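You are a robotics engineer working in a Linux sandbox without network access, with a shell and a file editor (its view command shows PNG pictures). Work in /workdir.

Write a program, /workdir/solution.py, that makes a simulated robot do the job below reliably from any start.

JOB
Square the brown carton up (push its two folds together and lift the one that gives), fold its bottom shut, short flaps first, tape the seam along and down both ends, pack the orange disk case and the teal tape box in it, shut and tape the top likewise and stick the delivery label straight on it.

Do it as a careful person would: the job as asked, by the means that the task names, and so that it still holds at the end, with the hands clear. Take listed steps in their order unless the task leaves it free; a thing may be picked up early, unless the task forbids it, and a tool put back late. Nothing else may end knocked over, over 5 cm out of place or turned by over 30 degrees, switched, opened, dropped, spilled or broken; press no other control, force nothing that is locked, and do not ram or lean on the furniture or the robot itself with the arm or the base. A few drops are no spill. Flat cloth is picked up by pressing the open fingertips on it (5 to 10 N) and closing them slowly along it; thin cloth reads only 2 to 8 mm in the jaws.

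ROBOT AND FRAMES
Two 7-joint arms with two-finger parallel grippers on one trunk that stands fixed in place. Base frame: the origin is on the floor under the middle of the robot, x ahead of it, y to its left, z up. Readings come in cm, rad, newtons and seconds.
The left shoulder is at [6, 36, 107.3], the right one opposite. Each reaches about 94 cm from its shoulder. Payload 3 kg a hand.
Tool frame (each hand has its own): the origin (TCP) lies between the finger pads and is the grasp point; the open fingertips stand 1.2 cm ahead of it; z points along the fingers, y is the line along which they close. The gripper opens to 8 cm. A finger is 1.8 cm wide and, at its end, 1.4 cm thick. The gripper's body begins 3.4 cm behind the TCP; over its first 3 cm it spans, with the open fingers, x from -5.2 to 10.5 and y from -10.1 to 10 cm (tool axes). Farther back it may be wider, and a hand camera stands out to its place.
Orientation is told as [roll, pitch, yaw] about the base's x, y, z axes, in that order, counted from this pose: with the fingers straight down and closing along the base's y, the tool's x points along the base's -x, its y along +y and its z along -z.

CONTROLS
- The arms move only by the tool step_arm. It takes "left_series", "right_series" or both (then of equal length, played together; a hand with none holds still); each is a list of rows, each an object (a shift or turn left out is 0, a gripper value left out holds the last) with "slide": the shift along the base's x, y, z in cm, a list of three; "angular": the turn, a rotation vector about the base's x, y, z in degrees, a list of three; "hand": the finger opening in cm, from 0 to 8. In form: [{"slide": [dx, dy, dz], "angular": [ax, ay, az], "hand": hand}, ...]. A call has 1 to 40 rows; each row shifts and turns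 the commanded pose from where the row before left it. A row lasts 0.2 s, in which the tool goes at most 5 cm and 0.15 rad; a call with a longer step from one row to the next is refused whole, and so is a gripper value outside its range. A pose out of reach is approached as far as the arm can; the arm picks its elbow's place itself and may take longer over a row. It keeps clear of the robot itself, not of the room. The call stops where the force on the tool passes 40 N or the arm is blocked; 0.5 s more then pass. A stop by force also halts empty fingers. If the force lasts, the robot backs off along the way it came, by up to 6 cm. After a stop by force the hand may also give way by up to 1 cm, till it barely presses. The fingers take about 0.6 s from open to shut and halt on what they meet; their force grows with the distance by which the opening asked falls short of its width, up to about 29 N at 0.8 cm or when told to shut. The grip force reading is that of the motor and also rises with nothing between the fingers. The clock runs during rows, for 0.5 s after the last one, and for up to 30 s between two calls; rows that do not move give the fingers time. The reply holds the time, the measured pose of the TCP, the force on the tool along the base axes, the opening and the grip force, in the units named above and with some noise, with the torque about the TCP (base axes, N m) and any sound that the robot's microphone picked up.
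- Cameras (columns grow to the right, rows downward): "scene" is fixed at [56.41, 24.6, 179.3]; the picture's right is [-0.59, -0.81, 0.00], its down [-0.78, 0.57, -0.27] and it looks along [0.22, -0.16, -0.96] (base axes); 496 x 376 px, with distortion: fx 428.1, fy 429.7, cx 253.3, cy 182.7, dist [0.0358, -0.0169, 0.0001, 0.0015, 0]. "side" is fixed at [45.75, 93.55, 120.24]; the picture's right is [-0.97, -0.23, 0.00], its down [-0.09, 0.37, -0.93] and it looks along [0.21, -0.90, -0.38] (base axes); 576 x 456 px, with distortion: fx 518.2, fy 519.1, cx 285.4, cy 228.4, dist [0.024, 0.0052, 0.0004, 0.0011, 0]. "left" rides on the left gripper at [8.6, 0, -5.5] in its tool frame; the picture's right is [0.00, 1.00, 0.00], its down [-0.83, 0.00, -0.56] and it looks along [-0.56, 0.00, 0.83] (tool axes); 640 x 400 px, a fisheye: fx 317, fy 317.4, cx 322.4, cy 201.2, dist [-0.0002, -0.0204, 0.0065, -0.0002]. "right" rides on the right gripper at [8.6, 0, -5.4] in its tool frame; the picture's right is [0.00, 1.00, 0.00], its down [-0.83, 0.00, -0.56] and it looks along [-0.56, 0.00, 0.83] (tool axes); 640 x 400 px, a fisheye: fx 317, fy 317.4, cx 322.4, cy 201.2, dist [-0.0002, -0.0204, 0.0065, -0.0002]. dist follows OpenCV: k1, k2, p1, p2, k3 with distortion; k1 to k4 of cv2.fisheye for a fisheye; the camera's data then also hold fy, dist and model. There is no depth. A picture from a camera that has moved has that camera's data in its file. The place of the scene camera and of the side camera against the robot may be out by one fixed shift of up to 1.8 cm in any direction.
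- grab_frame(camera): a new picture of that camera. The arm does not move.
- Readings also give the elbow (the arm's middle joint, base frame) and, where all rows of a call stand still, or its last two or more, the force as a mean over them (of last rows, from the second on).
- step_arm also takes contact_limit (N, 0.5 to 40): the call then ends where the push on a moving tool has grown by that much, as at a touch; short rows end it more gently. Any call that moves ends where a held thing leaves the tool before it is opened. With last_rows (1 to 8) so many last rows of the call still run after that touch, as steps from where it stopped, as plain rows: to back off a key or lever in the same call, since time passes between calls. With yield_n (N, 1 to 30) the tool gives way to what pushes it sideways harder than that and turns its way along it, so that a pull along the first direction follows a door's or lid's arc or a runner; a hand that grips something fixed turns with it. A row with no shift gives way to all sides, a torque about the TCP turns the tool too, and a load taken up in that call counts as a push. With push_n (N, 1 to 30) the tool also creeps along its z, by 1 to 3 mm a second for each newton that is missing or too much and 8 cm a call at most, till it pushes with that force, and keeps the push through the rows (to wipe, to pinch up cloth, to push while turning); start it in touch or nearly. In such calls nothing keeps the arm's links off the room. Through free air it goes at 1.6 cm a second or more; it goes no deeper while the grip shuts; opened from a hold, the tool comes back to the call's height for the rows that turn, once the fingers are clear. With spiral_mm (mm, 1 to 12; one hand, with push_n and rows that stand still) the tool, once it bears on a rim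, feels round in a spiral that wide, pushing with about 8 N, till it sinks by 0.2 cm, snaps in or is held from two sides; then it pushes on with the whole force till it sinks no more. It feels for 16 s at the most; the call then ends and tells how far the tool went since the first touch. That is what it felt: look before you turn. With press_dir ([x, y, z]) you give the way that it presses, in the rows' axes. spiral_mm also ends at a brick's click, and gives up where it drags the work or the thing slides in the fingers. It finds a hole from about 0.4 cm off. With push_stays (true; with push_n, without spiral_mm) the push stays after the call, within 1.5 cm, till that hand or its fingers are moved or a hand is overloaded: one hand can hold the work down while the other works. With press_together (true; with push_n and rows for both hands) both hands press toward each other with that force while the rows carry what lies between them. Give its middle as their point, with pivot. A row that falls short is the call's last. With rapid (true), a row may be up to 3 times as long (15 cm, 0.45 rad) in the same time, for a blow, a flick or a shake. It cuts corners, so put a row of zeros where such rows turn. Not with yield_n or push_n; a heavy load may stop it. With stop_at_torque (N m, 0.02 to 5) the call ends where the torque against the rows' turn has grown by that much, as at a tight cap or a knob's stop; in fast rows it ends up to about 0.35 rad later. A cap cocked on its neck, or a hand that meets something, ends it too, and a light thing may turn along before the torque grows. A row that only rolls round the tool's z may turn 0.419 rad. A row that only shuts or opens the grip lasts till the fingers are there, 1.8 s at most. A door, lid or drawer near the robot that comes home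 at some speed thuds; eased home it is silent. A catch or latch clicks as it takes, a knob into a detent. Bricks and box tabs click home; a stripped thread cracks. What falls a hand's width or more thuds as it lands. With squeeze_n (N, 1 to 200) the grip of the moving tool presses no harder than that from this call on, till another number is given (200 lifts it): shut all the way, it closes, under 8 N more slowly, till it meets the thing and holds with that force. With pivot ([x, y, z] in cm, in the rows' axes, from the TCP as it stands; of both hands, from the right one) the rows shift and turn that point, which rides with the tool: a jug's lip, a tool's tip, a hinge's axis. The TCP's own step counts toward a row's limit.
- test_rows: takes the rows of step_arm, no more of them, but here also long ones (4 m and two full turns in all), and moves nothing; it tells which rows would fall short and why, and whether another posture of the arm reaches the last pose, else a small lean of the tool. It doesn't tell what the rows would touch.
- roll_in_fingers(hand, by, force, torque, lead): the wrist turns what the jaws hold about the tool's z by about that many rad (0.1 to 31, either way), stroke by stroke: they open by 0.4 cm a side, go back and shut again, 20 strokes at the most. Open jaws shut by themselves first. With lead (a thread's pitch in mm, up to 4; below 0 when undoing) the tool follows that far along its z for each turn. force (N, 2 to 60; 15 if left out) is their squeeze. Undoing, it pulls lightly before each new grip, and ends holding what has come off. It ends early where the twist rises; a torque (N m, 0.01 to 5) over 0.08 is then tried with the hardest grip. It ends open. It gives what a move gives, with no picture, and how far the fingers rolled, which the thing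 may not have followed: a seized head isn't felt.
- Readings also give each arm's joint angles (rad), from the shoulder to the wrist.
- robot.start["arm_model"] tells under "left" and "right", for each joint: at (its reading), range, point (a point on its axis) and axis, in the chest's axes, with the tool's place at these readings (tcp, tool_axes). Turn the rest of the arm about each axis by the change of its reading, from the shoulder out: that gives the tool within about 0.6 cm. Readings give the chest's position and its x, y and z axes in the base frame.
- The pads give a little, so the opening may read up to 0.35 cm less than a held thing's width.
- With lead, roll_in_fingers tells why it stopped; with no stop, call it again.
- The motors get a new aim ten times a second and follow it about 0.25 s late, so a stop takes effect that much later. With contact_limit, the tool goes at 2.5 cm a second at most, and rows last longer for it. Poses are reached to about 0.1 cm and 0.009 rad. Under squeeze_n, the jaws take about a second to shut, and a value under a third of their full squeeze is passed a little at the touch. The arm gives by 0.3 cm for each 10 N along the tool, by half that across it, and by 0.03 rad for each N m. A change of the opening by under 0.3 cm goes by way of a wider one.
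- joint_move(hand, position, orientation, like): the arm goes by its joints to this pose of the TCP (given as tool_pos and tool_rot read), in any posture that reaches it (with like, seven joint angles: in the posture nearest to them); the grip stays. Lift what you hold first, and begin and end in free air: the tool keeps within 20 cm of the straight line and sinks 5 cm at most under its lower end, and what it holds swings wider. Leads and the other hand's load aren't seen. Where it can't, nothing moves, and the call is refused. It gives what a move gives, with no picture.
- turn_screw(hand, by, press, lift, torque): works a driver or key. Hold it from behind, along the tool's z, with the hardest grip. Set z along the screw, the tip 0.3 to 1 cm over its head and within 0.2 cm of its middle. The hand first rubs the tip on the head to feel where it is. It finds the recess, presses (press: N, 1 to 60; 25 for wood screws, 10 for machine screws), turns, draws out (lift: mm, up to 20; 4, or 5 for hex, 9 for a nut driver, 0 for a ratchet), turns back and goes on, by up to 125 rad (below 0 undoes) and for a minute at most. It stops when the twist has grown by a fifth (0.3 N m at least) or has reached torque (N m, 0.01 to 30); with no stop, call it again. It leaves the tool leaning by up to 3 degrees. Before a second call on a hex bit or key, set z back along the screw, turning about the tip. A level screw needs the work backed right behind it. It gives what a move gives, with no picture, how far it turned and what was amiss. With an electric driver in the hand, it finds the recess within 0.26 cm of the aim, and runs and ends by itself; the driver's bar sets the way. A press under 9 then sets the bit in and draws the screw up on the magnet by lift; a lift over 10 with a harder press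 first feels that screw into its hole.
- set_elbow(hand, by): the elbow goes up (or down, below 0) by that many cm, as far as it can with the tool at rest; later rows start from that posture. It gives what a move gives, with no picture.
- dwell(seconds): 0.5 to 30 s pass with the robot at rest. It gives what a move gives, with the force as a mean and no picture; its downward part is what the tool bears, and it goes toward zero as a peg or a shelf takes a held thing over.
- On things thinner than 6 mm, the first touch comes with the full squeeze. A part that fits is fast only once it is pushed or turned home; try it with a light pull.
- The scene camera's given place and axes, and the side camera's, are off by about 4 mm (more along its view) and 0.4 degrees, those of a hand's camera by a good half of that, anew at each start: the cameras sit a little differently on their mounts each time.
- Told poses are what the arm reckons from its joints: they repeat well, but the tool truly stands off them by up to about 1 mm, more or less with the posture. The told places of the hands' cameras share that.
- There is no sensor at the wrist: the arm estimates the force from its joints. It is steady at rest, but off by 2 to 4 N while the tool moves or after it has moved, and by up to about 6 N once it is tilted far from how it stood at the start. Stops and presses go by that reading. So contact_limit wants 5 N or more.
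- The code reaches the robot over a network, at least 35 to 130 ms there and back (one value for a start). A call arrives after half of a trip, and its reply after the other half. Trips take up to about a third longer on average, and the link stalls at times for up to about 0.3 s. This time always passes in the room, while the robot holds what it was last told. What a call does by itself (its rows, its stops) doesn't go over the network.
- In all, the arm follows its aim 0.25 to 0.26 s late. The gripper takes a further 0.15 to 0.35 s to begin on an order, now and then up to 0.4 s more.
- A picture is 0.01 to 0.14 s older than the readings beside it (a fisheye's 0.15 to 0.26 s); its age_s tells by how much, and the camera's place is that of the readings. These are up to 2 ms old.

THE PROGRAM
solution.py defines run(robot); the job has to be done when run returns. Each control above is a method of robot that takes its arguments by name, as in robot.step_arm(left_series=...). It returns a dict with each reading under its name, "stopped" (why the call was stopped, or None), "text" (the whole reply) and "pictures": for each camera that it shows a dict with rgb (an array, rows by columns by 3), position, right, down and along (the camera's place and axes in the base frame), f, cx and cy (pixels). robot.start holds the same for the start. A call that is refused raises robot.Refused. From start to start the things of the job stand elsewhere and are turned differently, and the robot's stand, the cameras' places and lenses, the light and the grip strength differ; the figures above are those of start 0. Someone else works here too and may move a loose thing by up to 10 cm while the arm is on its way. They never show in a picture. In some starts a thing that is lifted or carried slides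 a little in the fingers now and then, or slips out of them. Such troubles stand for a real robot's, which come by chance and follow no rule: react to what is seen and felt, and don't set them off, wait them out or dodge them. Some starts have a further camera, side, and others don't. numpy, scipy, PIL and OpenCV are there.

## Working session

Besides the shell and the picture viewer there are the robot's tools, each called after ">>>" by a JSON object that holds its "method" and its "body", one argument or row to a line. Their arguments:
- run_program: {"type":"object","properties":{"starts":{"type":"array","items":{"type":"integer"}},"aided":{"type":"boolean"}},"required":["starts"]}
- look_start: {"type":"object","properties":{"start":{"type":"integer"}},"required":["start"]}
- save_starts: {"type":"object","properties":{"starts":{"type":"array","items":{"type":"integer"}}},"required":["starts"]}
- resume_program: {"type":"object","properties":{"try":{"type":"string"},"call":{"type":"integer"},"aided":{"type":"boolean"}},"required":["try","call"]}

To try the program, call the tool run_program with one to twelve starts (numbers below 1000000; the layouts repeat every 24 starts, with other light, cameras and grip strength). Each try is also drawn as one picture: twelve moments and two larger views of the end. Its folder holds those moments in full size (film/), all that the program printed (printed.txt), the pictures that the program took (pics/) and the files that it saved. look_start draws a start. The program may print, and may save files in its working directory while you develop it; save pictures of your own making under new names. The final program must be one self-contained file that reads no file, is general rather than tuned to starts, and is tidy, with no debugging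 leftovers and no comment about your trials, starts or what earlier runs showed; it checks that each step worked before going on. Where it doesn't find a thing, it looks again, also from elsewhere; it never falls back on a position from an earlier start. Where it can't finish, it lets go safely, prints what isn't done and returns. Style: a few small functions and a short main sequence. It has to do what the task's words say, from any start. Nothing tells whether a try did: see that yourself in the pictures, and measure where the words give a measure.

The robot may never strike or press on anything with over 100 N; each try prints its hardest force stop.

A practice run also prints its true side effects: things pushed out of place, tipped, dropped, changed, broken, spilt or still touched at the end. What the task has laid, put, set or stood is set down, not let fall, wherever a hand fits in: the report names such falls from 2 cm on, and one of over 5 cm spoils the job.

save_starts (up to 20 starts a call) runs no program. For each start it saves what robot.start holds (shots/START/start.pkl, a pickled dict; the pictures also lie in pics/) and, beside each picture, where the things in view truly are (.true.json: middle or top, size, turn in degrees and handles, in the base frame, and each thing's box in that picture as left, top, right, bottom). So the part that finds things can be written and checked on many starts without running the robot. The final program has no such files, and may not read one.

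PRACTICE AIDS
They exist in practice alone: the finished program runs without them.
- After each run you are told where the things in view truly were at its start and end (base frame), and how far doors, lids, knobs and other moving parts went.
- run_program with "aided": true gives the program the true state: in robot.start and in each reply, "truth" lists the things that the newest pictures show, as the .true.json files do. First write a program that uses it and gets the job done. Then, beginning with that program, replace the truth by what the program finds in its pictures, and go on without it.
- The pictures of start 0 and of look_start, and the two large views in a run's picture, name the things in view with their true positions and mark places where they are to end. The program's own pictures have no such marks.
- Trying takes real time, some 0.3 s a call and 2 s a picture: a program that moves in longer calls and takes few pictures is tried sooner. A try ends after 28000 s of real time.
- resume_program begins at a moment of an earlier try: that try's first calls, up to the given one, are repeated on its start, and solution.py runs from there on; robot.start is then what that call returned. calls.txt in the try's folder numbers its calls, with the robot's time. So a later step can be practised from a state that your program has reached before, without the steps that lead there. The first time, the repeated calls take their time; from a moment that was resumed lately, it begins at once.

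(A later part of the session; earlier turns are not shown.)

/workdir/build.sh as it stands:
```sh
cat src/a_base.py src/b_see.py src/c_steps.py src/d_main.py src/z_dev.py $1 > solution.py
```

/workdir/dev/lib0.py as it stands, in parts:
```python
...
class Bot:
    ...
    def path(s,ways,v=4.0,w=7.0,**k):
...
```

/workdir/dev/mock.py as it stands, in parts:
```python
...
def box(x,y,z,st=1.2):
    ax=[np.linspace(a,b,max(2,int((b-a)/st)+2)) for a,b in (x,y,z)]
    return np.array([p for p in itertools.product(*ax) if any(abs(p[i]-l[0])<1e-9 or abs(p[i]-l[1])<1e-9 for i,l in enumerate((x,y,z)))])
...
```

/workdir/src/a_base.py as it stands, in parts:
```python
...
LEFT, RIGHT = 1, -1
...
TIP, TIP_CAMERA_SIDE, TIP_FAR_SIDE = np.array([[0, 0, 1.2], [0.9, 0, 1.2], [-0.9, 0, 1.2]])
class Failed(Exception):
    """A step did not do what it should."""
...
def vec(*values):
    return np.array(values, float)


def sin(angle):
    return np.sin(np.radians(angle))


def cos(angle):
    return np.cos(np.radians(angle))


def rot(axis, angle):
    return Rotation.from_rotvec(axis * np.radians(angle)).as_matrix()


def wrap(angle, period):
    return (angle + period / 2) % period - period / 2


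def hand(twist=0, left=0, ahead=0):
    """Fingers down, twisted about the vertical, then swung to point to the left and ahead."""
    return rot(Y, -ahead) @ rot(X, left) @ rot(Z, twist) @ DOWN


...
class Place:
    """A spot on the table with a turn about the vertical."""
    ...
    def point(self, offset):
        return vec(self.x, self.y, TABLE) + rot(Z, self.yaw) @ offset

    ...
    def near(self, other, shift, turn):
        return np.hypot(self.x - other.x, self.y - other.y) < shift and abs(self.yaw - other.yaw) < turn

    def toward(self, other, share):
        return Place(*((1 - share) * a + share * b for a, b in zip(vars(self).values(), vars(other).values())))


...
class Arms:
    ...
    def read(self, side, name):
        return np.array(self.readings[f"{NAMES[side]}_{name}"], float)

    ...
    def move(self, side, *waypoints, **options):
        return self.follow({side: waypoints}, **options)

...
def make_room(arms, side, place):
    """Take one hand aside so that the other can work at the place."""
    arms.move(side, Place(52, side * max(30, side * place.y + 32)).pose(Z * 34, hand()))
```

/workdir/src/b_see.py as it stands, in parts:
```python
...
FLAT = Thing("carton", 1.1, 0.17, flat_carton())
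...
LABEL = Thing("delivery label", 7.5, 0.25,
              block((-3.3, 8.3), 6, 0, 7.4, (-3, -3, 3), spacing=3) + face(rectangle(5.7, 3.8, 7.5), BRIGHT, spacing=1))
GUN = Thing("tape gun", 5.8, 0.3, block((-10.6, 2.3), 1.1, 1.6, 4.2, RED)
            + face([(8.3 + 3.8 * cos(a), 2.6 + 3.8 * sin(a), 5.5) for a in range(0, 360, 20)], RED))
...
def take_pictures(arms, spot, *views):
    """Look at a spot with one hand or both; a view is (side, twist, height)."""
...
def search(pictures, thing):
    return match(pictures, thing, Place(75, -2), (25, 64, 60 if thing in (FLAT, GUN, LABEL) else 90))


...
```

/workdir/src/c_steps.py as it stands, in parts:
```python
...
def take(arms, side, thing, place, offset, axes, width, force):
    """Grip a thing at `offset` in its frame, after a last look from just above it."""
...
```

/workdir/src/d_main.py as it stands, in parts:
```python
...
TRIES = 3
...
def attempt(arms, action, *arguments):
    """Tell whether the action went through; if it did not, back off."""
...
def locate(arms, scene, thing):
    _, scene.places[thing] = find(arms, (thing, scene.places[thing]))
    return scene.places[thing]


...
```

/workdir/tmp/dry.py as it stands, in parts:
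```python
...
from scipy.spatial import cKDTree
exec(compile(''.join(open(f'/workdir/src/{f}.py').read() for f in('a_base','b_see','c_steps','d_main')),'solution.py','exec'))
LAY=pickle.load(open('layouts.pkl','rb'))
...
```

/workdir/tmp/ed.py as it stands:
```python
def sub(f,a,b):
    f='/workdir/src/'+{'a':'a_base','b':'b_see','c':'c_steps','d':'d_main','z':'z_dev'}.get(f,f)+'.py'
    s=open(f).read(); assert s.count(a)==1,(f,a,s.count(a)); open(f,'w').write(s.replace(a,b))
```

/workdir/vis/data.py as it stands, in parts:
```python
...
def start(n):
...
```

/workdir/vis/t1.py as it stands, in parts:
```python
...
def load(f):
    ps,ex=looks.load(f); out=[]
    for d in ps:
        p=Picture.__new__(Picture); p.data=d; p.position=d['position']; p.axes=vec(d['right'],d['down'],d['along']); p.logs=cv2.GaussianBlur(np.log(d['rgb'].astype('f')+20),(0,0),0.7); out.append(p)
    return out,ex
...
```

View /workdir/tmp/o.png

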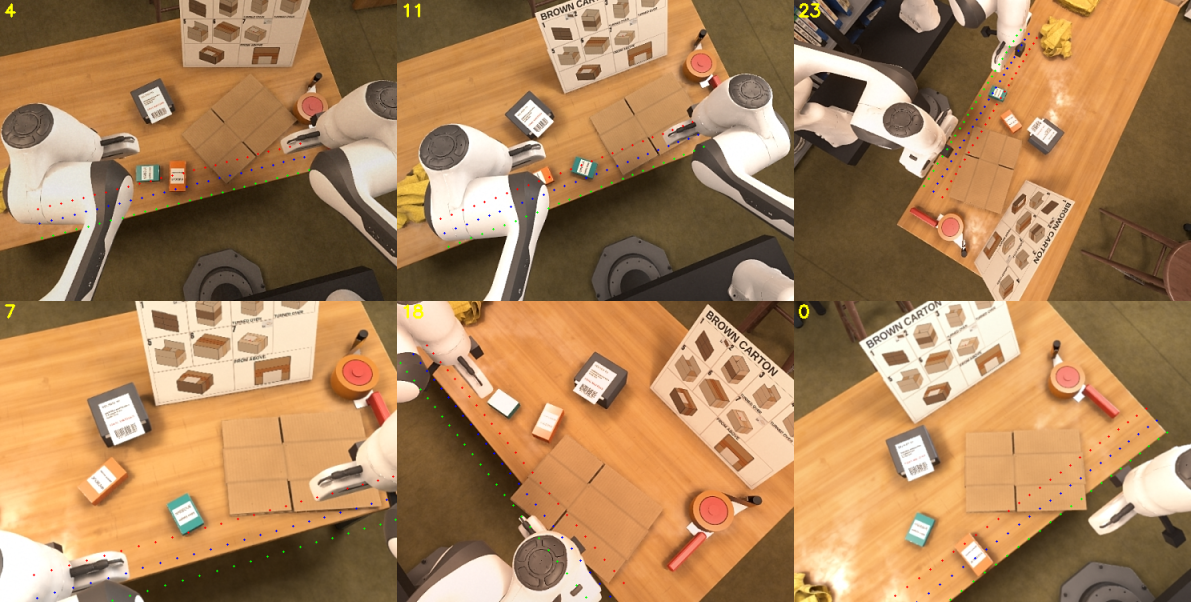

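```bash
cd /workdir && cat >> tmp/ed.py <<'E'
import re
def repl(f,name,new):
    f='/workdir/src/'+{'a':'a_base','b':'b_see','c':'c_steps','d':'d_main','z':'z_dev'}[f]+'.py'; s=open(f).read()
    m=re.search(rf'^def {name}\(.*?(?=^\n\n\S|\Z)',s,re.S|re.M); new=new.lstrip('\n')
    open(f,'w').write(s[:m.start()]+new+s[m.end()+(0 if new else 2):])
E
python3 - <<'E'
import sys,re,pickle; sys.path.append('/workdir/tmp')
from ed import sub,repl
L=pickle.load(open('tmp/layouts.pkl','rb'))
for n in (4,11,23,14): L[n]=(52,L[n][1])
pickle.dump(L,open('tmp/layouts.pkl','wb'))
repl('c','park','')
repl('c','slide','''
def slide(arms, thing, start, goal):
    """Press the fingertips on a thing and take it to the goal; there, small circles let it turn easily."""
    def pose(place, height):
        return place.pose(vec(0, aside, height), rot(Z, -facing) @ hand(0, 0, 12), opening, TIP_CAMERA_SIDE)

    def circling(share):
        angle = 360 * circles * share
        return Place(goal.x + 1.5 * sin(angle), goal.y + 1.5 * (cos(angle) - 1), start.toward(goal, share).yaw)

    side, opening, aside, facing = (RIGHT, 8, -3, 0) if thing is FLAT else (LEFT, 2.5, 0, start.yaw)
    circles = round(abs(goal.yaw - start.yaw) / (10 if thing is FLAT else 20) + 0.3)
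    make_room(arms, -side, goal)
    arms.move(side, pose(start, 14), pose(start, thing.height + 1.2))
    if not arms.move(side, pose(start, thing.height - 0.6), step=0.3, contact_limit=6):
        raise Failed("the fingertips met nothing")
    low = arms.aim[side][0][2] - pose(start, 0)[0][2] - 0.4
    way = [start, start, *map(circling, np.linspace(0, 1, 10 * circles + 2)), goal, goal]
    arms.move(side, *[pose(place, low) for place in way], step=1.2)
    arms.move(side, pose(goal, 20))
''')
repl('d','lay_out','''
def lay_out(arms, scene, thing, goal):
    """Slide an item or the flat carton to the goal, and tell just where it lies."""
    for _ in range(TRIES + 3):
        place = locate(arms, scene, thing)
        place.yaw = goal.yaw + wrap(place.yaw - goal.yaw, 180)
        if place.near(goal, 1.5, 4 if thing is FLAT else 10):
            return place
        if attempt(arms, slide, thing, place, goal):
            scene.places[thing] = goal
    raise Failed(f"the {thing.name} would not go to its place")
''')
sub('d','key=lambda item: -places[item].y), (48, 38)):','key=lambda item: places[item].x / 2 - places[item].y), (48.5, 38)):')
sub('d','''    x = max(edge + 11.5, 65)
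''','''    x = max(edge + 10, 65)
''')
sub('d','Place(x, max(places[GUN].y + 30, 1.4 * (x - 70))), FLAT','Place(x, max(places[GUN].y + 30.5, 1.4 * (x - 70)), 3 * (65 - x)), FLAT')
sub('d','places[GUN].y + 35,','places[GUN].y + 35.5,')
sub('d','''        make_room(arms, LEFT, scene.box)
        taped''','''        taped''')
sub('d','''        make_room(arms, RIGHT, scene.box)
        attempt(arms, put_in''','''        attempt(arms, put_in''')
sub('d','scene.box.near(goal, 3, 8))','scene.box.near(goal, 2, 5))')
sub('d','if scene.box.near(goal, 3, 8):','if scene.box.near(goal, 2, 5):')
sub('b','''    if thing is GUN:
        spot = Place(*spot.point(vec(4, 1, 0))[:2])
        return take_pictures(arms, spot, (RIGHT, 50, 24)) + take_pictures(arms, spot, (RIGHT, 0, 20))
''','''    make_room(arms, LEFT if thing is GUN else RIGHT, spot)
    if thing is GUN:
        spot = Place(*spot.point(vec(4, 1, 0))[:2])
        return take_pictures(arms, spot, (RIGHT, 50, 24)) + take_pictures(arms, spot, (RIGHT, 0, 20))
''')
sub('c','''    take(arms, RIGHT, GUN, gun,''','''    make_room(arms, LEFT, box)
    take(arms, RIGHT, GUN, gun,''') if False else None
E
sh build.sh; (python3 tmp/dry.py 0 1 2 3 4 5 6 7 8 9 10 11 > tmp/d1.txt 2>&1 & python3 tmp/dry.py 12 13 14 15 16 17 18 19 20 21 22 23 > tmp/d2.txt 2>&1; wait); cat tmp/d1.txt tmp/d2.txt | sed -E 's/ [0-9]+ rows [0-9]//; s/low [0-9.]+//g; s/ \{.*//' | grep -v "NEAR r gun 1\.[5-9]$" | cut -c1-170
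```

```text
== layout 0 52
== layout 1 52
== layout 2 52
  attempt slide 499  NEAR l feeder 0.9
  attempt slide 503  NEAR l feeder 1.1
== layout 3 52
  attempt slide 498  NEAR l feeder 1.6
  attempt slide 499  NEAR l feeder 0.6
  attempt slide 503  NEAR l feeder 0.6
== layout 4 52
== layout 5 52
  attempt slide 498  NEAR l feeder 1.6
  attempt slide 499  NEAR l feeder 1.0
  attempt slide 503  NEAR l feeder 0.6
== layout 6 52
  attempt fold_short_flaps 578  NEAR r feeder 0.9
  attempt carry 521  NEAR r gun 1.2
  look make_room 179 gap 1.9 | r m 0.71 j4 err 0.0 
  look take_pictures 382 gap 1.9 | l m 0.81 j4 err 0.0 
  attempt stick_label 716 gap 50.8 | r m 0.19 j6 err 0.0 
  attempt stick_label 717 gap 51.1 | r m 0.07 j6 err 0.0 
  attempt stick_label 718 gap 50.7 | r m 0.15 j6 err 0.0 
== layout 7 57
== layout 8 52
  attempt slide 504 gap 34.9 | l m 0.18 j7 err 0.0 
  look take_pictures 382 gap 34.6 | l m 0.17 j7 err 0.0 
== layout 9 52
  attempt peel_label 699 gap 52.0 | l m 0.19 j6 err 0.0 
== layout 10 52
== layout 11 52
  attempt square_up 553  NEAR l feeder 2.0
  attempt square_up 554  NEAR l feeder 1.8
  attempt square_up 556  NEAR l feeder 0.4
  attempt carry 520  NEAR l feeder 0.9
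  attempt carry 521  NEAR l feeder 0.4
== layout 12 52
  attempt slide 499  NEAR l feeder 0.9
  attempt slide 503  NEAR l feeder 1.2
== layout 13 52
  attempt slide 499  NEAR l feeder 1.2
  attempt slide 503  NEAR l feeder 0.7
== layout 14 52
== layout 15 52
== layout 16 52
== layout 17 51
== layout 18 57
== layout 19 52
  attempt peel_label 699 gap 54.8 | l m 0.08 j7 err 0.0 
  attempt peel_label 700 gap 53.2 | l m 0.11 j7 err 0.0 
== layout 20 51
== layout 21 52
== layout 22 52
== layout 23 52
```

```bash
cd /workdir && python3 - <<'E'
import sys; sys.path.append('/workdir/tmp')
from ed import sub,repl
sub('c','''        return place.pose(vec(0, aside, height), rot(Z, -facing) @ hand(0, 0, 12), opening, TIP_CAMERA_SIDE)
''','''        return place.pose(facing @ vec(-1, aside, height), facing @ hand(0, 0, 15), opening, TIP_CAMERA_SIDE)
''')
sub('c','''    side, opening, aside, facing = (RIGHT, 8, -3, 0) if thing is FLAT else (LEFT, 2.5, 0, start.yaw)
''','''    side, opening, aside, facing = (RIGHT, 8, -3, np.eye(3)) if thing is FLAT else (LEFT, 2.5, 0, rot(Z, -start.yaw))
''')
sub('d','goal.yaw + wrap(place.yaw - goal.yaw, 180)','goal.yaw + 30 + wrap(place.yaw - goal.yaw - 30, 180)')
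sub('d','x = max(edge + 10, 65)','x = max(edge + 10, min(places[LABEL].x - 19, 65))')
sub('d','3 * (65 - x))','3 * min(65 - x, 0))')
E
sh build.sh; (python3 tmp/dry.py 11 3 5 > tmp/d1.txt 2>&1 & python3 tmp/dry.py 8 13 2 > tmp/d2.txt 2>&1; wait); cat tmp/d1.txt tmp/d2.txt | sed -E 's/ [0-9]+ rows [0-9]//; s/low [0-9.]+//g; s/ \{.*//' | grep -v "NEAR r gun 1\.[5-9]$" | cut -c1-170; python3 -c "import solution"; rm -f looks.txt moves.txt
```

```text
== layout 11 52
  tape_seam run_tape 658 gap 15.9 | r m 0.18 j4 err 0.0 
  tape_seam run_tape 659 gap 15.4 | r m 0.19 j4 err 0.0 
== layout 3 52
  attempt slide 499  NEAR l feeder 1.1
  attempt slide 503  NEAR l feeder 1.0
== layout 5 52
  attempt slide 499  NEAR l feeder 1.5
  attempt slide 503  NEAR l feeder 1.7
== layout 8 52
== layout 13 52
  attempt slide 499  NEAR l feeder 1.7
== layout 2 52
  attempt slide 499  NEAR l feeder 1.8
```

>>> {"method": "run_program", "body": {
  "starts": [0,3,6,11,18],
  "aided": true
}}

```text
start 0: the program ran to its end; ended at 747 s after 349 calls; force stops 0; side effects: none; picture: runs/041_start0/film.png
truly, at the start (base frame, cm): brown carton middle [73.2, 9.9, 75.2], turned -125.0 degrees; orange disk case middle [58.1, 30.1, 76.7], turned 95.0 degrees; brown carton inside top [69.7, 12.3, 82.8], turned -125.0 degrees; teal tape box middle [72.7, 38.5, 76.2], turned -149.0 degrees; delivery label middle [89.5, 28.2, 82.5], turned -103.0 degrees; brown carton right bottom flap middle [56.1, -0.2, 75.4], turned to -0.0 degrees (shut 90.0, open 0.0); brown carton back bottom flap middle [57.5, 2.5, 76.1], turned to 0.0 degrees (shut 90.0, open 0.0); brown carton back wall middle [64.6, -2.4, 76.1], turned to 178.0 degrees (shut 90.0, open 0.0); brown carton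 back top flap middle [71.7, -7.4, 76.1], turned to 0.0 degrees (shut 90.0, open 0.0); brown carton front bottom flap middle [66.1, 14.8, 75.2], turned to 0.0 degrees (shut 90.0, open 0.0); brown carton left bottom flap middle [68.1, 17.1, 75.8], turned to 0.0 degrees (shut 90.0, open 0.0); brown carton left wall middle [74.9, 12.4, 75.8], turned to 2.0 degrees (shut 90.0, open 0.0)
truly, at the end (base frame, cm): brown carton middle [66.9, -5.4, 80.0], turned 180.0 degrees; orange disk case middle [66.5, 2.9, 77.0], turned 0.0 degrees; brown carton inside top [66.9, 2.3, 75.8], turned 180.0 degrees; teal tape box middle [66.4, 3.1, 79.9], turned 179.0 degrees; delivery label middle [66.2, 5.7, 85.0], turned -90.0 degrees; brown carton back top flap middle [66.3, 6.1, 84.8], turned to 90.4 degrees (shut 90.0, open 0.0); brown carton front top flap middle [66.9, -1.6, 84.8], turned to 90.4 degrees (shut 90.0, open 0.0); brown carton right top flap middle [59.7, 2.5, 83.8], turned to 99.1 degrees (shut 90.0, open 0.0); brown carton back wall middle [66.3, 10.0, 80.0], turned to 92.6 degrees (shut 90.0, open 0.0); brown carton right wall middle [55.9, 2.4, 80.0], turned to 87.4 degrees (shut 90.0, open 0.0); brown carton left top flap middle [73.5, 2.1, 83.9], turned to 98.1 degrees (shut 90.0, open 0.0); brown carton right bottom flap middle [59.7, 2.5, 75.8], turned to 93.4 degrees (shut 90.0, open 0.0); brown carton back bottom flap middle [66.3, 6.1, 75.2], turned to 90.0 degrees (shut 90.0, open 0.0); brown carton front bottom flap middle [66.9, -1.6, 75.2], turned to 90.0 degrees (shut 90.0, open 0.0); brown carton left wall middle [77.3, 2.2, 80.0], turned to 87.4 degrees (shut 90.0, open 0.0); brown carton left bottom flap middle [73.5, 2.1, 75.9], turned to 94.4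 degrees (shut 90.0, open 0.0)
truly, parts that move: brown carton right bottom flap turns from 90 (shut) to 0 (open) degrees: -0 at the start, -0 to 163.4 on the way, 93.4 at the end; brown carton back bottom flap turns from 90 (shut) to 0 (open) degrees: 0 at the start, 0 to 90.5 on the way, 90 at the end; brown carton back wall turns from 90 (shut) to 0 (open) degrees: 178 at the start, 45 to 178 on the way, 92.6 at the end; brown carton back top flap turns from 90 (shut) to 0 (open) degrees: 0 at the start, -98.9 to 90.5 on the way, 90.4 at the end; brown carton front bottom flap turns from 90 (shut) to 0 (open) degrees: 0 at the start, -2 to 90.5 on the way, 90 at the end; brown carton left bottom flap turns from 90 (shut) to 0 (open) degrees: 0 at the start, 0 to 165 on the way, 94.4 at the end; brown carton left wall turns from 90 (shut) to 0 (open) degrees: 2 at the start, 2 to 135 on the way, 87.4 at the end; brown carton right top flap turns from 90 (shut) to 0 (open) degrees: -0 at the start, -51.9 to 166.9 on the way, 99.1 at the end

start 3: the program ran to its end; ended at 571 s after 262 calls; force stops 0; side effects: none; picture: runs/041_start3/film.png
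truly, at the start (base frame, cm): brown carton middle [67.8, -18.3, 75.2], turned -69.0 degrees; orange disk case middle [62.8, 6.3, 76.7], turned -111.0 degrees; brown carton inside top [63.9, -19.8, 82.8], turned -69.0 degrees; teal tape box middle [78.0, 5.2, 76.2], turned -174.0 degrees; delivery label middle [87.1, 7.2, 82.5], turned -87.0 degrees; brown carton left bottom flap middle [59.0, -18.5, 75.8], turned to 0.0 degrees (shut 90.0, open 0.0); brown carton front bottom flap middle [59.8, -21.5, 75.2], turned to 0.0 degrees (shut 90.0, open 0.0); brown carton back bottom flap middle [65.2, -35.4, 76.1], turned to 0.0 degrees (shut 90.0, open 0.0); brown carton left wall middle [66.7, -15.5, 75.8], turned to 2.0 degrees (shut 90.0, open 0.0); brown carton right bottom flap middle [66.7, -38.1, 75.4], turned to -0.0 degrees (shut 90.0, open 0.0); brown carton back wall middle [73.3, -32.3, 76.1], turned to 178.0 degrees (shut 90.0, open 0.0); brown carton right wall middle [74.4, -35.1, 75.4], turned to 2.0 degrees (shut 90.0, open 0.0); brown carton left top flap middle [74.4, -12.5, 75.8], turned to 0.0 degrees (shut 90.0, open 0.0); brown carton front top flap middle [75.8, -15.2, 75.2], turned to 0.0 degrees (shut 90.0, open 0.0); brown carton back top flap middle [81.3, -29.1, 76.1], turned to 0.0 degrees (shut 90.0, open 0.0); label feeder middle [89.7, 7.3, 78.7], turned -87.0 degrees
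truly, at the end (base frame, cm): brown carton middle [65.1, -14.9, 80.0], turned 180.0 degrees; orange disk case middle [59.6, 33.9, 76.7], turned -93.0 degrees; brown carton inside top [65.1, -7.2, 75.8], turned 180.0 degrees; teal tape box middle [60.0, 23.6, 76.2], turned 91.0 degrees; delivery label middle [87.1, 7.2, 82.5], turned -87.0 degrees; brown carton back top flap middle [64.5, 3.4, 87.3], turned to -48.7 degrees (shut 90.0, open 0.0); brown carton front top flap middle [65.1, -17.7, 87.3], turned to -49.0 degrees (shut 90.0, open 0.0); brown carton right top flap middle [52.7, -7.2, 88.0], turned to -22.0 degrees (shut 90.0, open 0.0); brown carton back wall middle [64.5, 0.5, 80.0], turned to 92.6 degrees (shut 90.0, open 0.0); brown carton right wall middle [54.1, -7.1, 80.0], turned to 87.4 degrees (shut 90.0, open 0.0); brown carton left top flap middle [76.9, -7.1, 87.9], turned to -22.3 degrees (shut 90.0, open 0.0); brown carton right bottom flap middle [57.9, -7.0, 75.9], turned to 95.1 degrees (shut 90.0, open 0.0); brown carton back bottom flap middle [64.5, -3.3, 75.2], turned to 90.4 degrees (shut 90.0, open 0.0); brown carton front bottom flap middle [65.1, -11.0, 75.2], turned to 90.4 degrees (shut 90.0, open 0.0); brown carton left wall middle [75.5, -7.2, 80.0], turned to 87.4 degrees (shut 90.0, open 0.0); brown carton left bottom flap middle [71.7, -7.4, 75.8], turned to 93.9 degrees (shut 90.0, open 0.0)
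truly, parts that move: brown carton left bottom flap turns from 90 (shut) to 0 (open) degrees: 0 at the start, 0 to 162.6 on the way, 93.9 at the end; brown carton front bottom flap turns from 90 (shut) to 0 (open) degrees: 0 at the start, -2 to 90.5 on the way, 90.4 at the end; brown carton back bottom flap turns from 90 (shut) to 0 (open) degrees: 0 at the start, 0 to 90.5 on the way, 90.4 at the end; brown carton left wall turns from 90 (shut) to 0 (open) degrees: 2 at the start, 2 to 135 on the way, 87.4 at the end; brown carton right bottom flap turns from 90 (shut) to 0 (open) degrees: -0 at the start, -0 to 164.9 on the way, 95.1 at the end; brown carton back wall turns from 90 (shut) to 0 (open) degrees: 178 at the start, 45 to 178 on the way, 92.6 at the end; brown carton right wall turns from 90 (shut) to 0 (open) degrees: 2 at the start, 2 to 135 on the way, 87.4 at the end; brown carton left top flap turns from 90 (shut) to 0 (open) degrees: 0 at the start, -50.5 to 0 on the way, -22.3 at the end
   REACH put_in 687 ['left hand out of reach, approached as far as the arm can: row 18 (row 18: the arm would meet the other arm; short by 1.1 cm and 0.035 rad)']
put_in: a hand fell short of its pose
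   at #192 ['put_in:687', 'move:152']
   REACH back_off 479 ['left hand out of reach, approached as far as the arm can: row 4 (row 4: the arm would meet the other arm; short by 0.7 cm and 0.0 rad)']
   REACH put_in 687 ['left hand out of reach, approached as far as the arm can: row 18 (row 18: the arm would meet the other arm; short by 2.1 cm and 0.087 rad)']
put_in: a hand fell short of its pose
   at #218 ['put_in:687', 'move:152']
   REACH put_in 687 ['left hand out of reach, approached as far as the arm can: row 18 (row 18: the arm would meet the other arm; short by 2.1 cm and 0.087 rad)']
put_in: a hand fell short of its pose
   at #244 ['put_in:687', 'move:152']
Stopped: the orange disk case is not in the carton. Not done: pack the case and the tape box, fold the top shut, tape the top, stick the label on.
   at #260 ['pack:857']

start 6: the program ran to its end; ended at 578 s after 263 calls; force stops 0; side effects: none; picture: runs/041_start6/film.png
truly, at the start (base frame, cm): brown carton middle [63.7, -25.6, 75.2], turned -90.0 degrees; orange disk case middle [63.6, -2.3, 76.7], turned -152.0 degrees; brown carton inside top [59.5, -25.6, 82.8], turned -90.0 degrees; teal tape box middle [78.0, 4.1, 76.2], turned -118.0 degrees; delivery label middle [89.6, -5.3, 82.5], turned -70.0 degrees; brown carton back bottom flap middle [55.2, -40.7, 76.1], turned to 0.0 degrees (shut 90.0, open 0.0); brown carton front bottom flap middle [55.1, -25.7, 75.2], turned to 0.0 degrees (shut 90.0, open 0.0); brown carton left bottom flap middle [55.4, -22.7, 75.8], turned to 0.0 degrees (shut 90.0, open 0.0); brown carton right bottom flap middle [55.6, -43.7, 75.4], turned to -0.0 degrees (shut 90.0, open 0.0); brown carton back wall middle [63.8,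 -40.6, 76.1], turned to 178.0 degrees (shut 90.0, open 0.0); brown carton left wall middle [63.7, -22.6, 75.8], turned to 2.0 degrees (shut 90.0, open 0.0); brown carton right wall middle [63.9, -43.6, 75.4], turned to 2.0 degrees (shut 90.0, open 0.0); brown carton back top flap middle [72.5, -40.5, 76.1], turned to 0.0 degrees (shut 90.0, open 0.0); brown carton front top flap middle [72.4, -25.5, 75.2], turned to 0.0 degrees (shut 90.0, open 0.0); brown carton left top flap middle [71.9, -22.5, 75.8], turned to 0.0 degrees (shut 90.0, open 0.0); brown carton right top flap middle [72.1, -43.5, 75.4], turned to -0.0 degrees (shut 90.0, open 0.0)
truly, at the end (base frame, cm): brown carton middle [65.0, -14.7, 80.0], turned 179.0 degrees; orange disk case middle [60.2, 34.6, 76.7], turned 93.0 degrees; brown carton inside top [65.2, -7.1, 75.8], turned 179.0 degrees; teal tape box middle [60.0, 24.0, 76.2], turned -90.0 degrees; delivery label middle [89.6, -5.3, 82.5], turned -70.0 degrees; brown carton back top flap middle [64.7, 3.5, 87.3], turned to -49.1 degrees (shut 90.0, open 0.0); brown carton front top flap middle [64.9, -17.6, 87.3], turned to -49.0 degrees (shut 90.0, open 0.0); brown carton right top flap middle [52.7, -6.9, 87.9], turned to -22.9 degrees (shut 90.0, open 0.0); brown carton back wall middle [64.7, 0.6, 80.0], turned to 92.6 degrees (shut 90.0, open 0.0); brown carton right wall middle [54.1, -6.8, 80.0], turned to 87.4 degrees (shut 90.0, open 0.0); brown carton left top flap middle [77.0, -7.2, 88.0], turned to -22.2 degrees (shut 90.0, open 0.0); brown carton right bottom flap middle [57.9, -6.7, 75.9], turned to 94.9 degrees (shut 90.0, open 0.0); brown carton back bottom flap middle [64.6, -3.2, 75.2], turned to 90.4 degrees (shut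 90.0, open 0.0); brown carton front bottom flap middle [65.1, -10.9, 75.2], turned to 90.4 degrees (shut 90.0, open 0.0); brown carton left wall middle [75.5, -7.3, 80.0], turned to 87.4 degrees (shut 90.0, open 0.0); brown carton left bottom flap middle [71.7, -7.3, 75.8], turned to 94.1 degrees (shut 90.0, open 0.0)
truly, parts that move: brown carton back bottom flap turns from 90 (shut) to 0 (open) degrees: 0 at the start, 0 to 90.5 on the way, 90.4 at the end; brown carton front bottom flap turns from 90 (shut) to 0 (open) degrees: 0 at the start, -2 to 90.5 on the way, 90.4 at the end; brown carton left bottom flap turns from 90 (shut) to 0 (open) degrees: 0 at the start, 0 to 163.7 on the way, 94.1 at the end; brown carton right bottom flap turns from 90 (shut) to 0 (open) degrees: -0 at the start, -0 to 165.1 on the way, 94.9 at the end; brown carton back wall turns from 90 (shut) to 0 (open) degrees: 178 at the start, 45 to 178 on the way, 92.6 at the end; brown carton left wall turns from 90 (shut) to 0 (open) degrees: 2 at the start, 2 to 135 on the way, 87.4 at the end; brown carton right wall turns from 90 (shut) to 0 (open) degrees: 2 at the start, 2 to 135 on the way, 87.4 at the end; brown carton back top flap turns from 90 (shut) to 0 (open) degrees: 0 at the start, -99 to 1.5 on the way, -49.1 at the end
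   REACH put_in 687 ['left hand out of reach, approached as far as the arm can: row 19 (row 19: the arm would meet the other arm; short by 1.0 cm and 0.035 rad)']
put_in: a hand fell short of its pose
   at #193 ['put_in:687', 'move:152']
   REACH back_off 479 ['left hand out of reach, approached as far as the arm can: row 5 (row 5: the arm would meet the other arm; short by 0.4 cm and 0.0 rad)']
   REACH put_in 687 ['left hand out of reach, approached as far as the arm can: row 19 (row 19: the arm would meet the other arm; short by 2.0 cm and 0.087 rad)']
put_in: a hand fell short of its pose
   at #219 ['put_in:687', 'move:152']
   REACH put_in 687 ['left hand out of reach, approached as far as the arm can: row 19 (row 19: the arm would meet the other arm; short by 2.0 cm and 0.087 rad)']
put_in: a hand fell short of its pose
   at #245 ['put_in:687', 'move:152']
Stopped: the orange disk case is not in the carton. Not done: pack the case and the tape box, fold the top shut, tape the top, stick the label on.
   at #261 ['pack:857']

start 11: the program ran to its end; ended at 786 s after 348 calls; force stops 0; side effects: delivery label is still touched; picture: runs/041_start11/film.png
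truly, at the start (base frame, cm): brown carton middle [67.2, -17.0, 75.2], turned -81.0 degrees; orange disk case middle [62.8, 19.8, 76.7], turned 4.0 degrees; brown carton inside top [63.0, -17.6, 82.8], turned -81.0 degrees; teal tape box middle [61.0, 3.1, 76.2], turned -39.0 degrees; delivery label middle [82.2, 13.2, 82.5], turned -64.0 degrees; brown carton back bottom flap middle [60.9, -33.1, 76.1], turned to 0.0 degrees (shut 90.0, open 0.0); brown carton front bottom flap middle [58.7, -18.3, 75.2], turned to 0.0 degrees (shut 90.0, open 0.0); brown carton back wall middle [69.5, -31.8, 76.1], turned to 178.0 degrees (shut 90.0, open 0.0); brown carton left bottom flap middle [58.6, -15.2, 75.8], turned to 0.0 degrees (shut 90.0, open 0.0); brown carton left wall middle [66.8, -14.0, 75.8], turned to 2.0 degrees (shut 90.0, open 0.0); brown carton back top flap middle [78.0, -30.5, 76.1], turned to 0.0 degrees (shut 90.0, open 0.0); brown carton front top flap middle [75.7, -15.7, 75.2], turned to 0.0 degrees (shut 90.0, open 0.0); brown carton left top flap middle [74.9, -12.8, 75.8], turned to 0.0 degrees (shut 90.0, open 0.0); label feeder middle [84.5, 14.3, 78.7], turned -64.0 degrees; red tape gun middle [77.3, -50.6, 77.9], turned 2.0 degrees
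truly, at the end (base frame, cm): brown carton middle [62.8, -17.3, 80.0], turned 180.0 degrees; orange disk case middle [62.5, -8.8, 77.1], turned 179.0 degrees; brown carton inside top [62.9, -9.7, 75.8], turned 180.0 degrees; teal tape box middle [62.6, -8.8, 80.0], turned 180.0 degrees; delivery label middle [53.0, 4.8, 107.1], turned -54.0 degrees; brown carton back top flap middle [62.3, -5.8, 84.8], turned to 90.2 degrees (shut 90.0, open 0.0); brown carton front top flap middle [62.9, -13.5, 84.8], turned to 90.4 degrees (shut 90.0, open 0.0); brown carton right top flap middle [55.7, -9.4, 83.9], turned to 98.3 degrees (shut 90.0, open 0.0); brown carton back wall middle [62.3, -2.0, 80.0], turned to 92.6 degrees (shut 90.0, open 0.0); brown carton right wall middle [51.9, -9.6, 80.0], turned to 87.4 degrees (shut 90.0, open 0.0); brown carton left top flap middle [69.5, -9.8, 83.8], turned to 99.2 degrees (shut 90.0, open 0.0); brown carton back bottom flap middle [62.3, -5.8, 75.2], turned to 89.9 degrees (shut 90.0, open 0.0); brown carton front bottom flap middle [62.9, -13.5, 75.2], turned to 89.9 degrees (shut 90.0, open 0.0); brown carton left wall middle [73.3, -9.7, 80.0], turned to 87.4 degrees (shut 90.0, open 0.0); brown carton left bottom flap middle [69.4, -9.9, 75.6], turned to 89.9 degrees (shut 90.0, open 0.0)
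truly, parts that move: brown carton back bottom flap turns from 90 (shut) to 0 (open) degrees: 0 at the start, 0 to 90.5 on the way, 89.9 at the end; brown carton front bottom flap turns from 90 (shut) to 0 (open) degrees: 0 at the start, -2 to 90.5 on the way, 89.9 at the end; brown carton back wall turns from 90 (shut) to 0 (open) degrees: 178 at the start, 45 to 178 on the way, 92.6 at the end; brown carton left bottom flap turns from 90 (shut) to 0 (open) degrees: 0 at the start, 0 to 163.5 on the way, 89.9 at the end; brown carton left wall turns from 90 (shut) to 0 (open) degrees: 2 at the start, 2 to 135 on the way, 87.4 at the end; brown carton back top flap turns from 90 (shut) to 0 (open) degrees: 0 at the start, -99.1 to 90.5 on the way, 90.2 at the end; brown carton front top flap turns from 90 (shut) to 0 (open) degrees: 0 at the start, -99.3 to 90.6 on the way, 90.4 at the end; brown carton left top flap turns from 90 (shut) to 0 (open) degrees: 0 at the start, -50.1 to 167.3 on the way, 99.2 at the end

start 18: the program ran to its end; ended at 821 s after 367 calls; force stops 0; side effects: none; picture: runs/041_start18/film.png
truly, at the start (base frame, cm): brown carton middle [65.9, -9.1, 75.2], turned -80.0 degrees; orange disk case middle [74.2, 8.9, 76.7], turned 116.0 degrees; brown carton inside top [61.8, -9.8, 82.8], turned -80.0 degrees; teal tape box middle [68.0, 22.8, 76.2], turned -166.0 degrees; delivery label middle [91.4, 7.6, 82.5], turned -76.0 degrees; brown carton back bottom flap middle [60.1, -25.4, 76.1], turned to 0.0 degrees (shut 90.0, open 0.0); brown carton right bottom flap middle [61.0, -28.3, 75.4], turned to -0.0 degrees (shut 90.0, open 0.0); brown carton back wall middle [68.6, -23.8, 76.1], turned to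 178.0 degrees (shut 90.0, open 0.0); brown carton right wall middle [69.1, -26.8, 75.4], turned to 2.0 degrees (shut 90.0, open 0.0); brown carton front bottom flap middle [57.4, -10.6, 75.2], turned to 0.0 degrees (shut 90.0, open 0.0); brown carton left bottom flap middle [57.3, -7.6, 75.8], turned to 0.0 degrees (shut 90.0, open 0.0); brown carton left wall middle [65.4, -6.1, 75.8], turned to 2.0 degrees (shut 90.0, open 0.0); brown carton back top flap middle [77.1, -22.3, 76.1], turned to 0.0 degrees (shut 90.0, open 0.0); brown carton right top flap middle [77.2, -25.3, 75.4], turned to -0.0 degrees (shut 90.0, open 0.0); brown carton front top flap middle [74.4, -7.5, 75.2], turned to 0.0 degrees (shut 90.0, open 0.0); brown carton left top flap middle [73.5, -4.6, 75.8], turned to 0.0 degrees (shut 90.0, open 0.0)
truly, at the end (base frame, cm): brown carton middle [68.5, -18.2, 80.0], turned 179.0 degrees; orange disk case middle [68.2, -9.3, 77.2], turned -1.0 degrees; brown carton inside top [68.5, -10.5, 75.8], turned 179.0 degrees; teal tape box middle [68.3, -8.7, 80.1], turned 0.0 degrees; delivery label middle [68.1, -7.0, 85.0], turned -90.0 degrees; brown carton back top flap middle [67.9, -6.6, 84.8], turned to 90.4 degrees (shut 90.0, open 0.0); brown carton front top flap middle [68.5, -14.3, 84.8], turned to 90.5 degrees (shut 90.0, open 0.0); brown carton right top flap middle [61.3, -10.3, 84.0], turned to 97.0 degrees (shut 90.0, open 0.0); brown carton back wall middle [68.0, -2.8, 80.0], turned to 92.6 degrees (shut 90.0, open 0.0); brown carton right wall middle [57.5, -10.4, 80.0], turned to 87.4 degrees (shut 90.0, open 0.0); brown carton left top flap middle [75.1, -10.7, 83.8], turned to 99.9 degrees (shut 90.0, open 0.0); brown carton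 right bottom flap middle [61.3, -10.3, 75.8], turned to 93.8 degrees (shut 90.0, open 0.0); brown carton back bottom flap middle [67.9, -6.6, 75.2], turned to 90.0 degrees (shut 90.0, open 0.0); brown carton front bottom flap middle [68.5, -14.3, 75.2], turned to 90.0 degrees (shut 90.0, open 0.0); brown carton left wall middle [78.9, -10.6, 80.0], turned to 87.4 degrees (shut 90.0, open 0.0); brown carton left bottom flap middle [75.1, -10.7, 75.5], turned to 89.7 degrees (shut 90.0, open 0.0)
truly, parts that move: brown carton back bottom flap turns from 90 (shut) to 0 (open) degrees: 0 at the start, 0 to 90.5 on the way, 90 at the end; brown carton right bottom flap turns from 90 (shut) to 0 (open) degrees: -0 at the start, -0 to 164.5 on the way, 93.8 at the end; brown carton back wall turns from 90 (shut) to 0 (open) degrees: 178 at the start, 45 to 178 on the way, 92.6 at the end; brown carton right wall turns from 90 (shut) to 0 (open) degrees: 2 at the start, 2 to 135 on the way, 87.4 at the end; brown carton front bottom flap turns from 90 (shut) to 0 (open) degrees: 0 at the start, -2 to 90.5 on the way, 90 at the end; brown carton left bottom flap turns from 90 (shut) to 0 (open) degrees: 0 at the start, 0 to 163.8 on the way, 89.7 at the end; brown carton left wall turns from 90 (shut) to 0 (open) degrees: 2 at the start, 2 to 135 on the way, 87.4 at the end; brown carton back top flap turns from 90 (shut) to 0 (open) degrees: 0 at the start, -98.5 to 90.5 on the way, 90.4 at the end
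```

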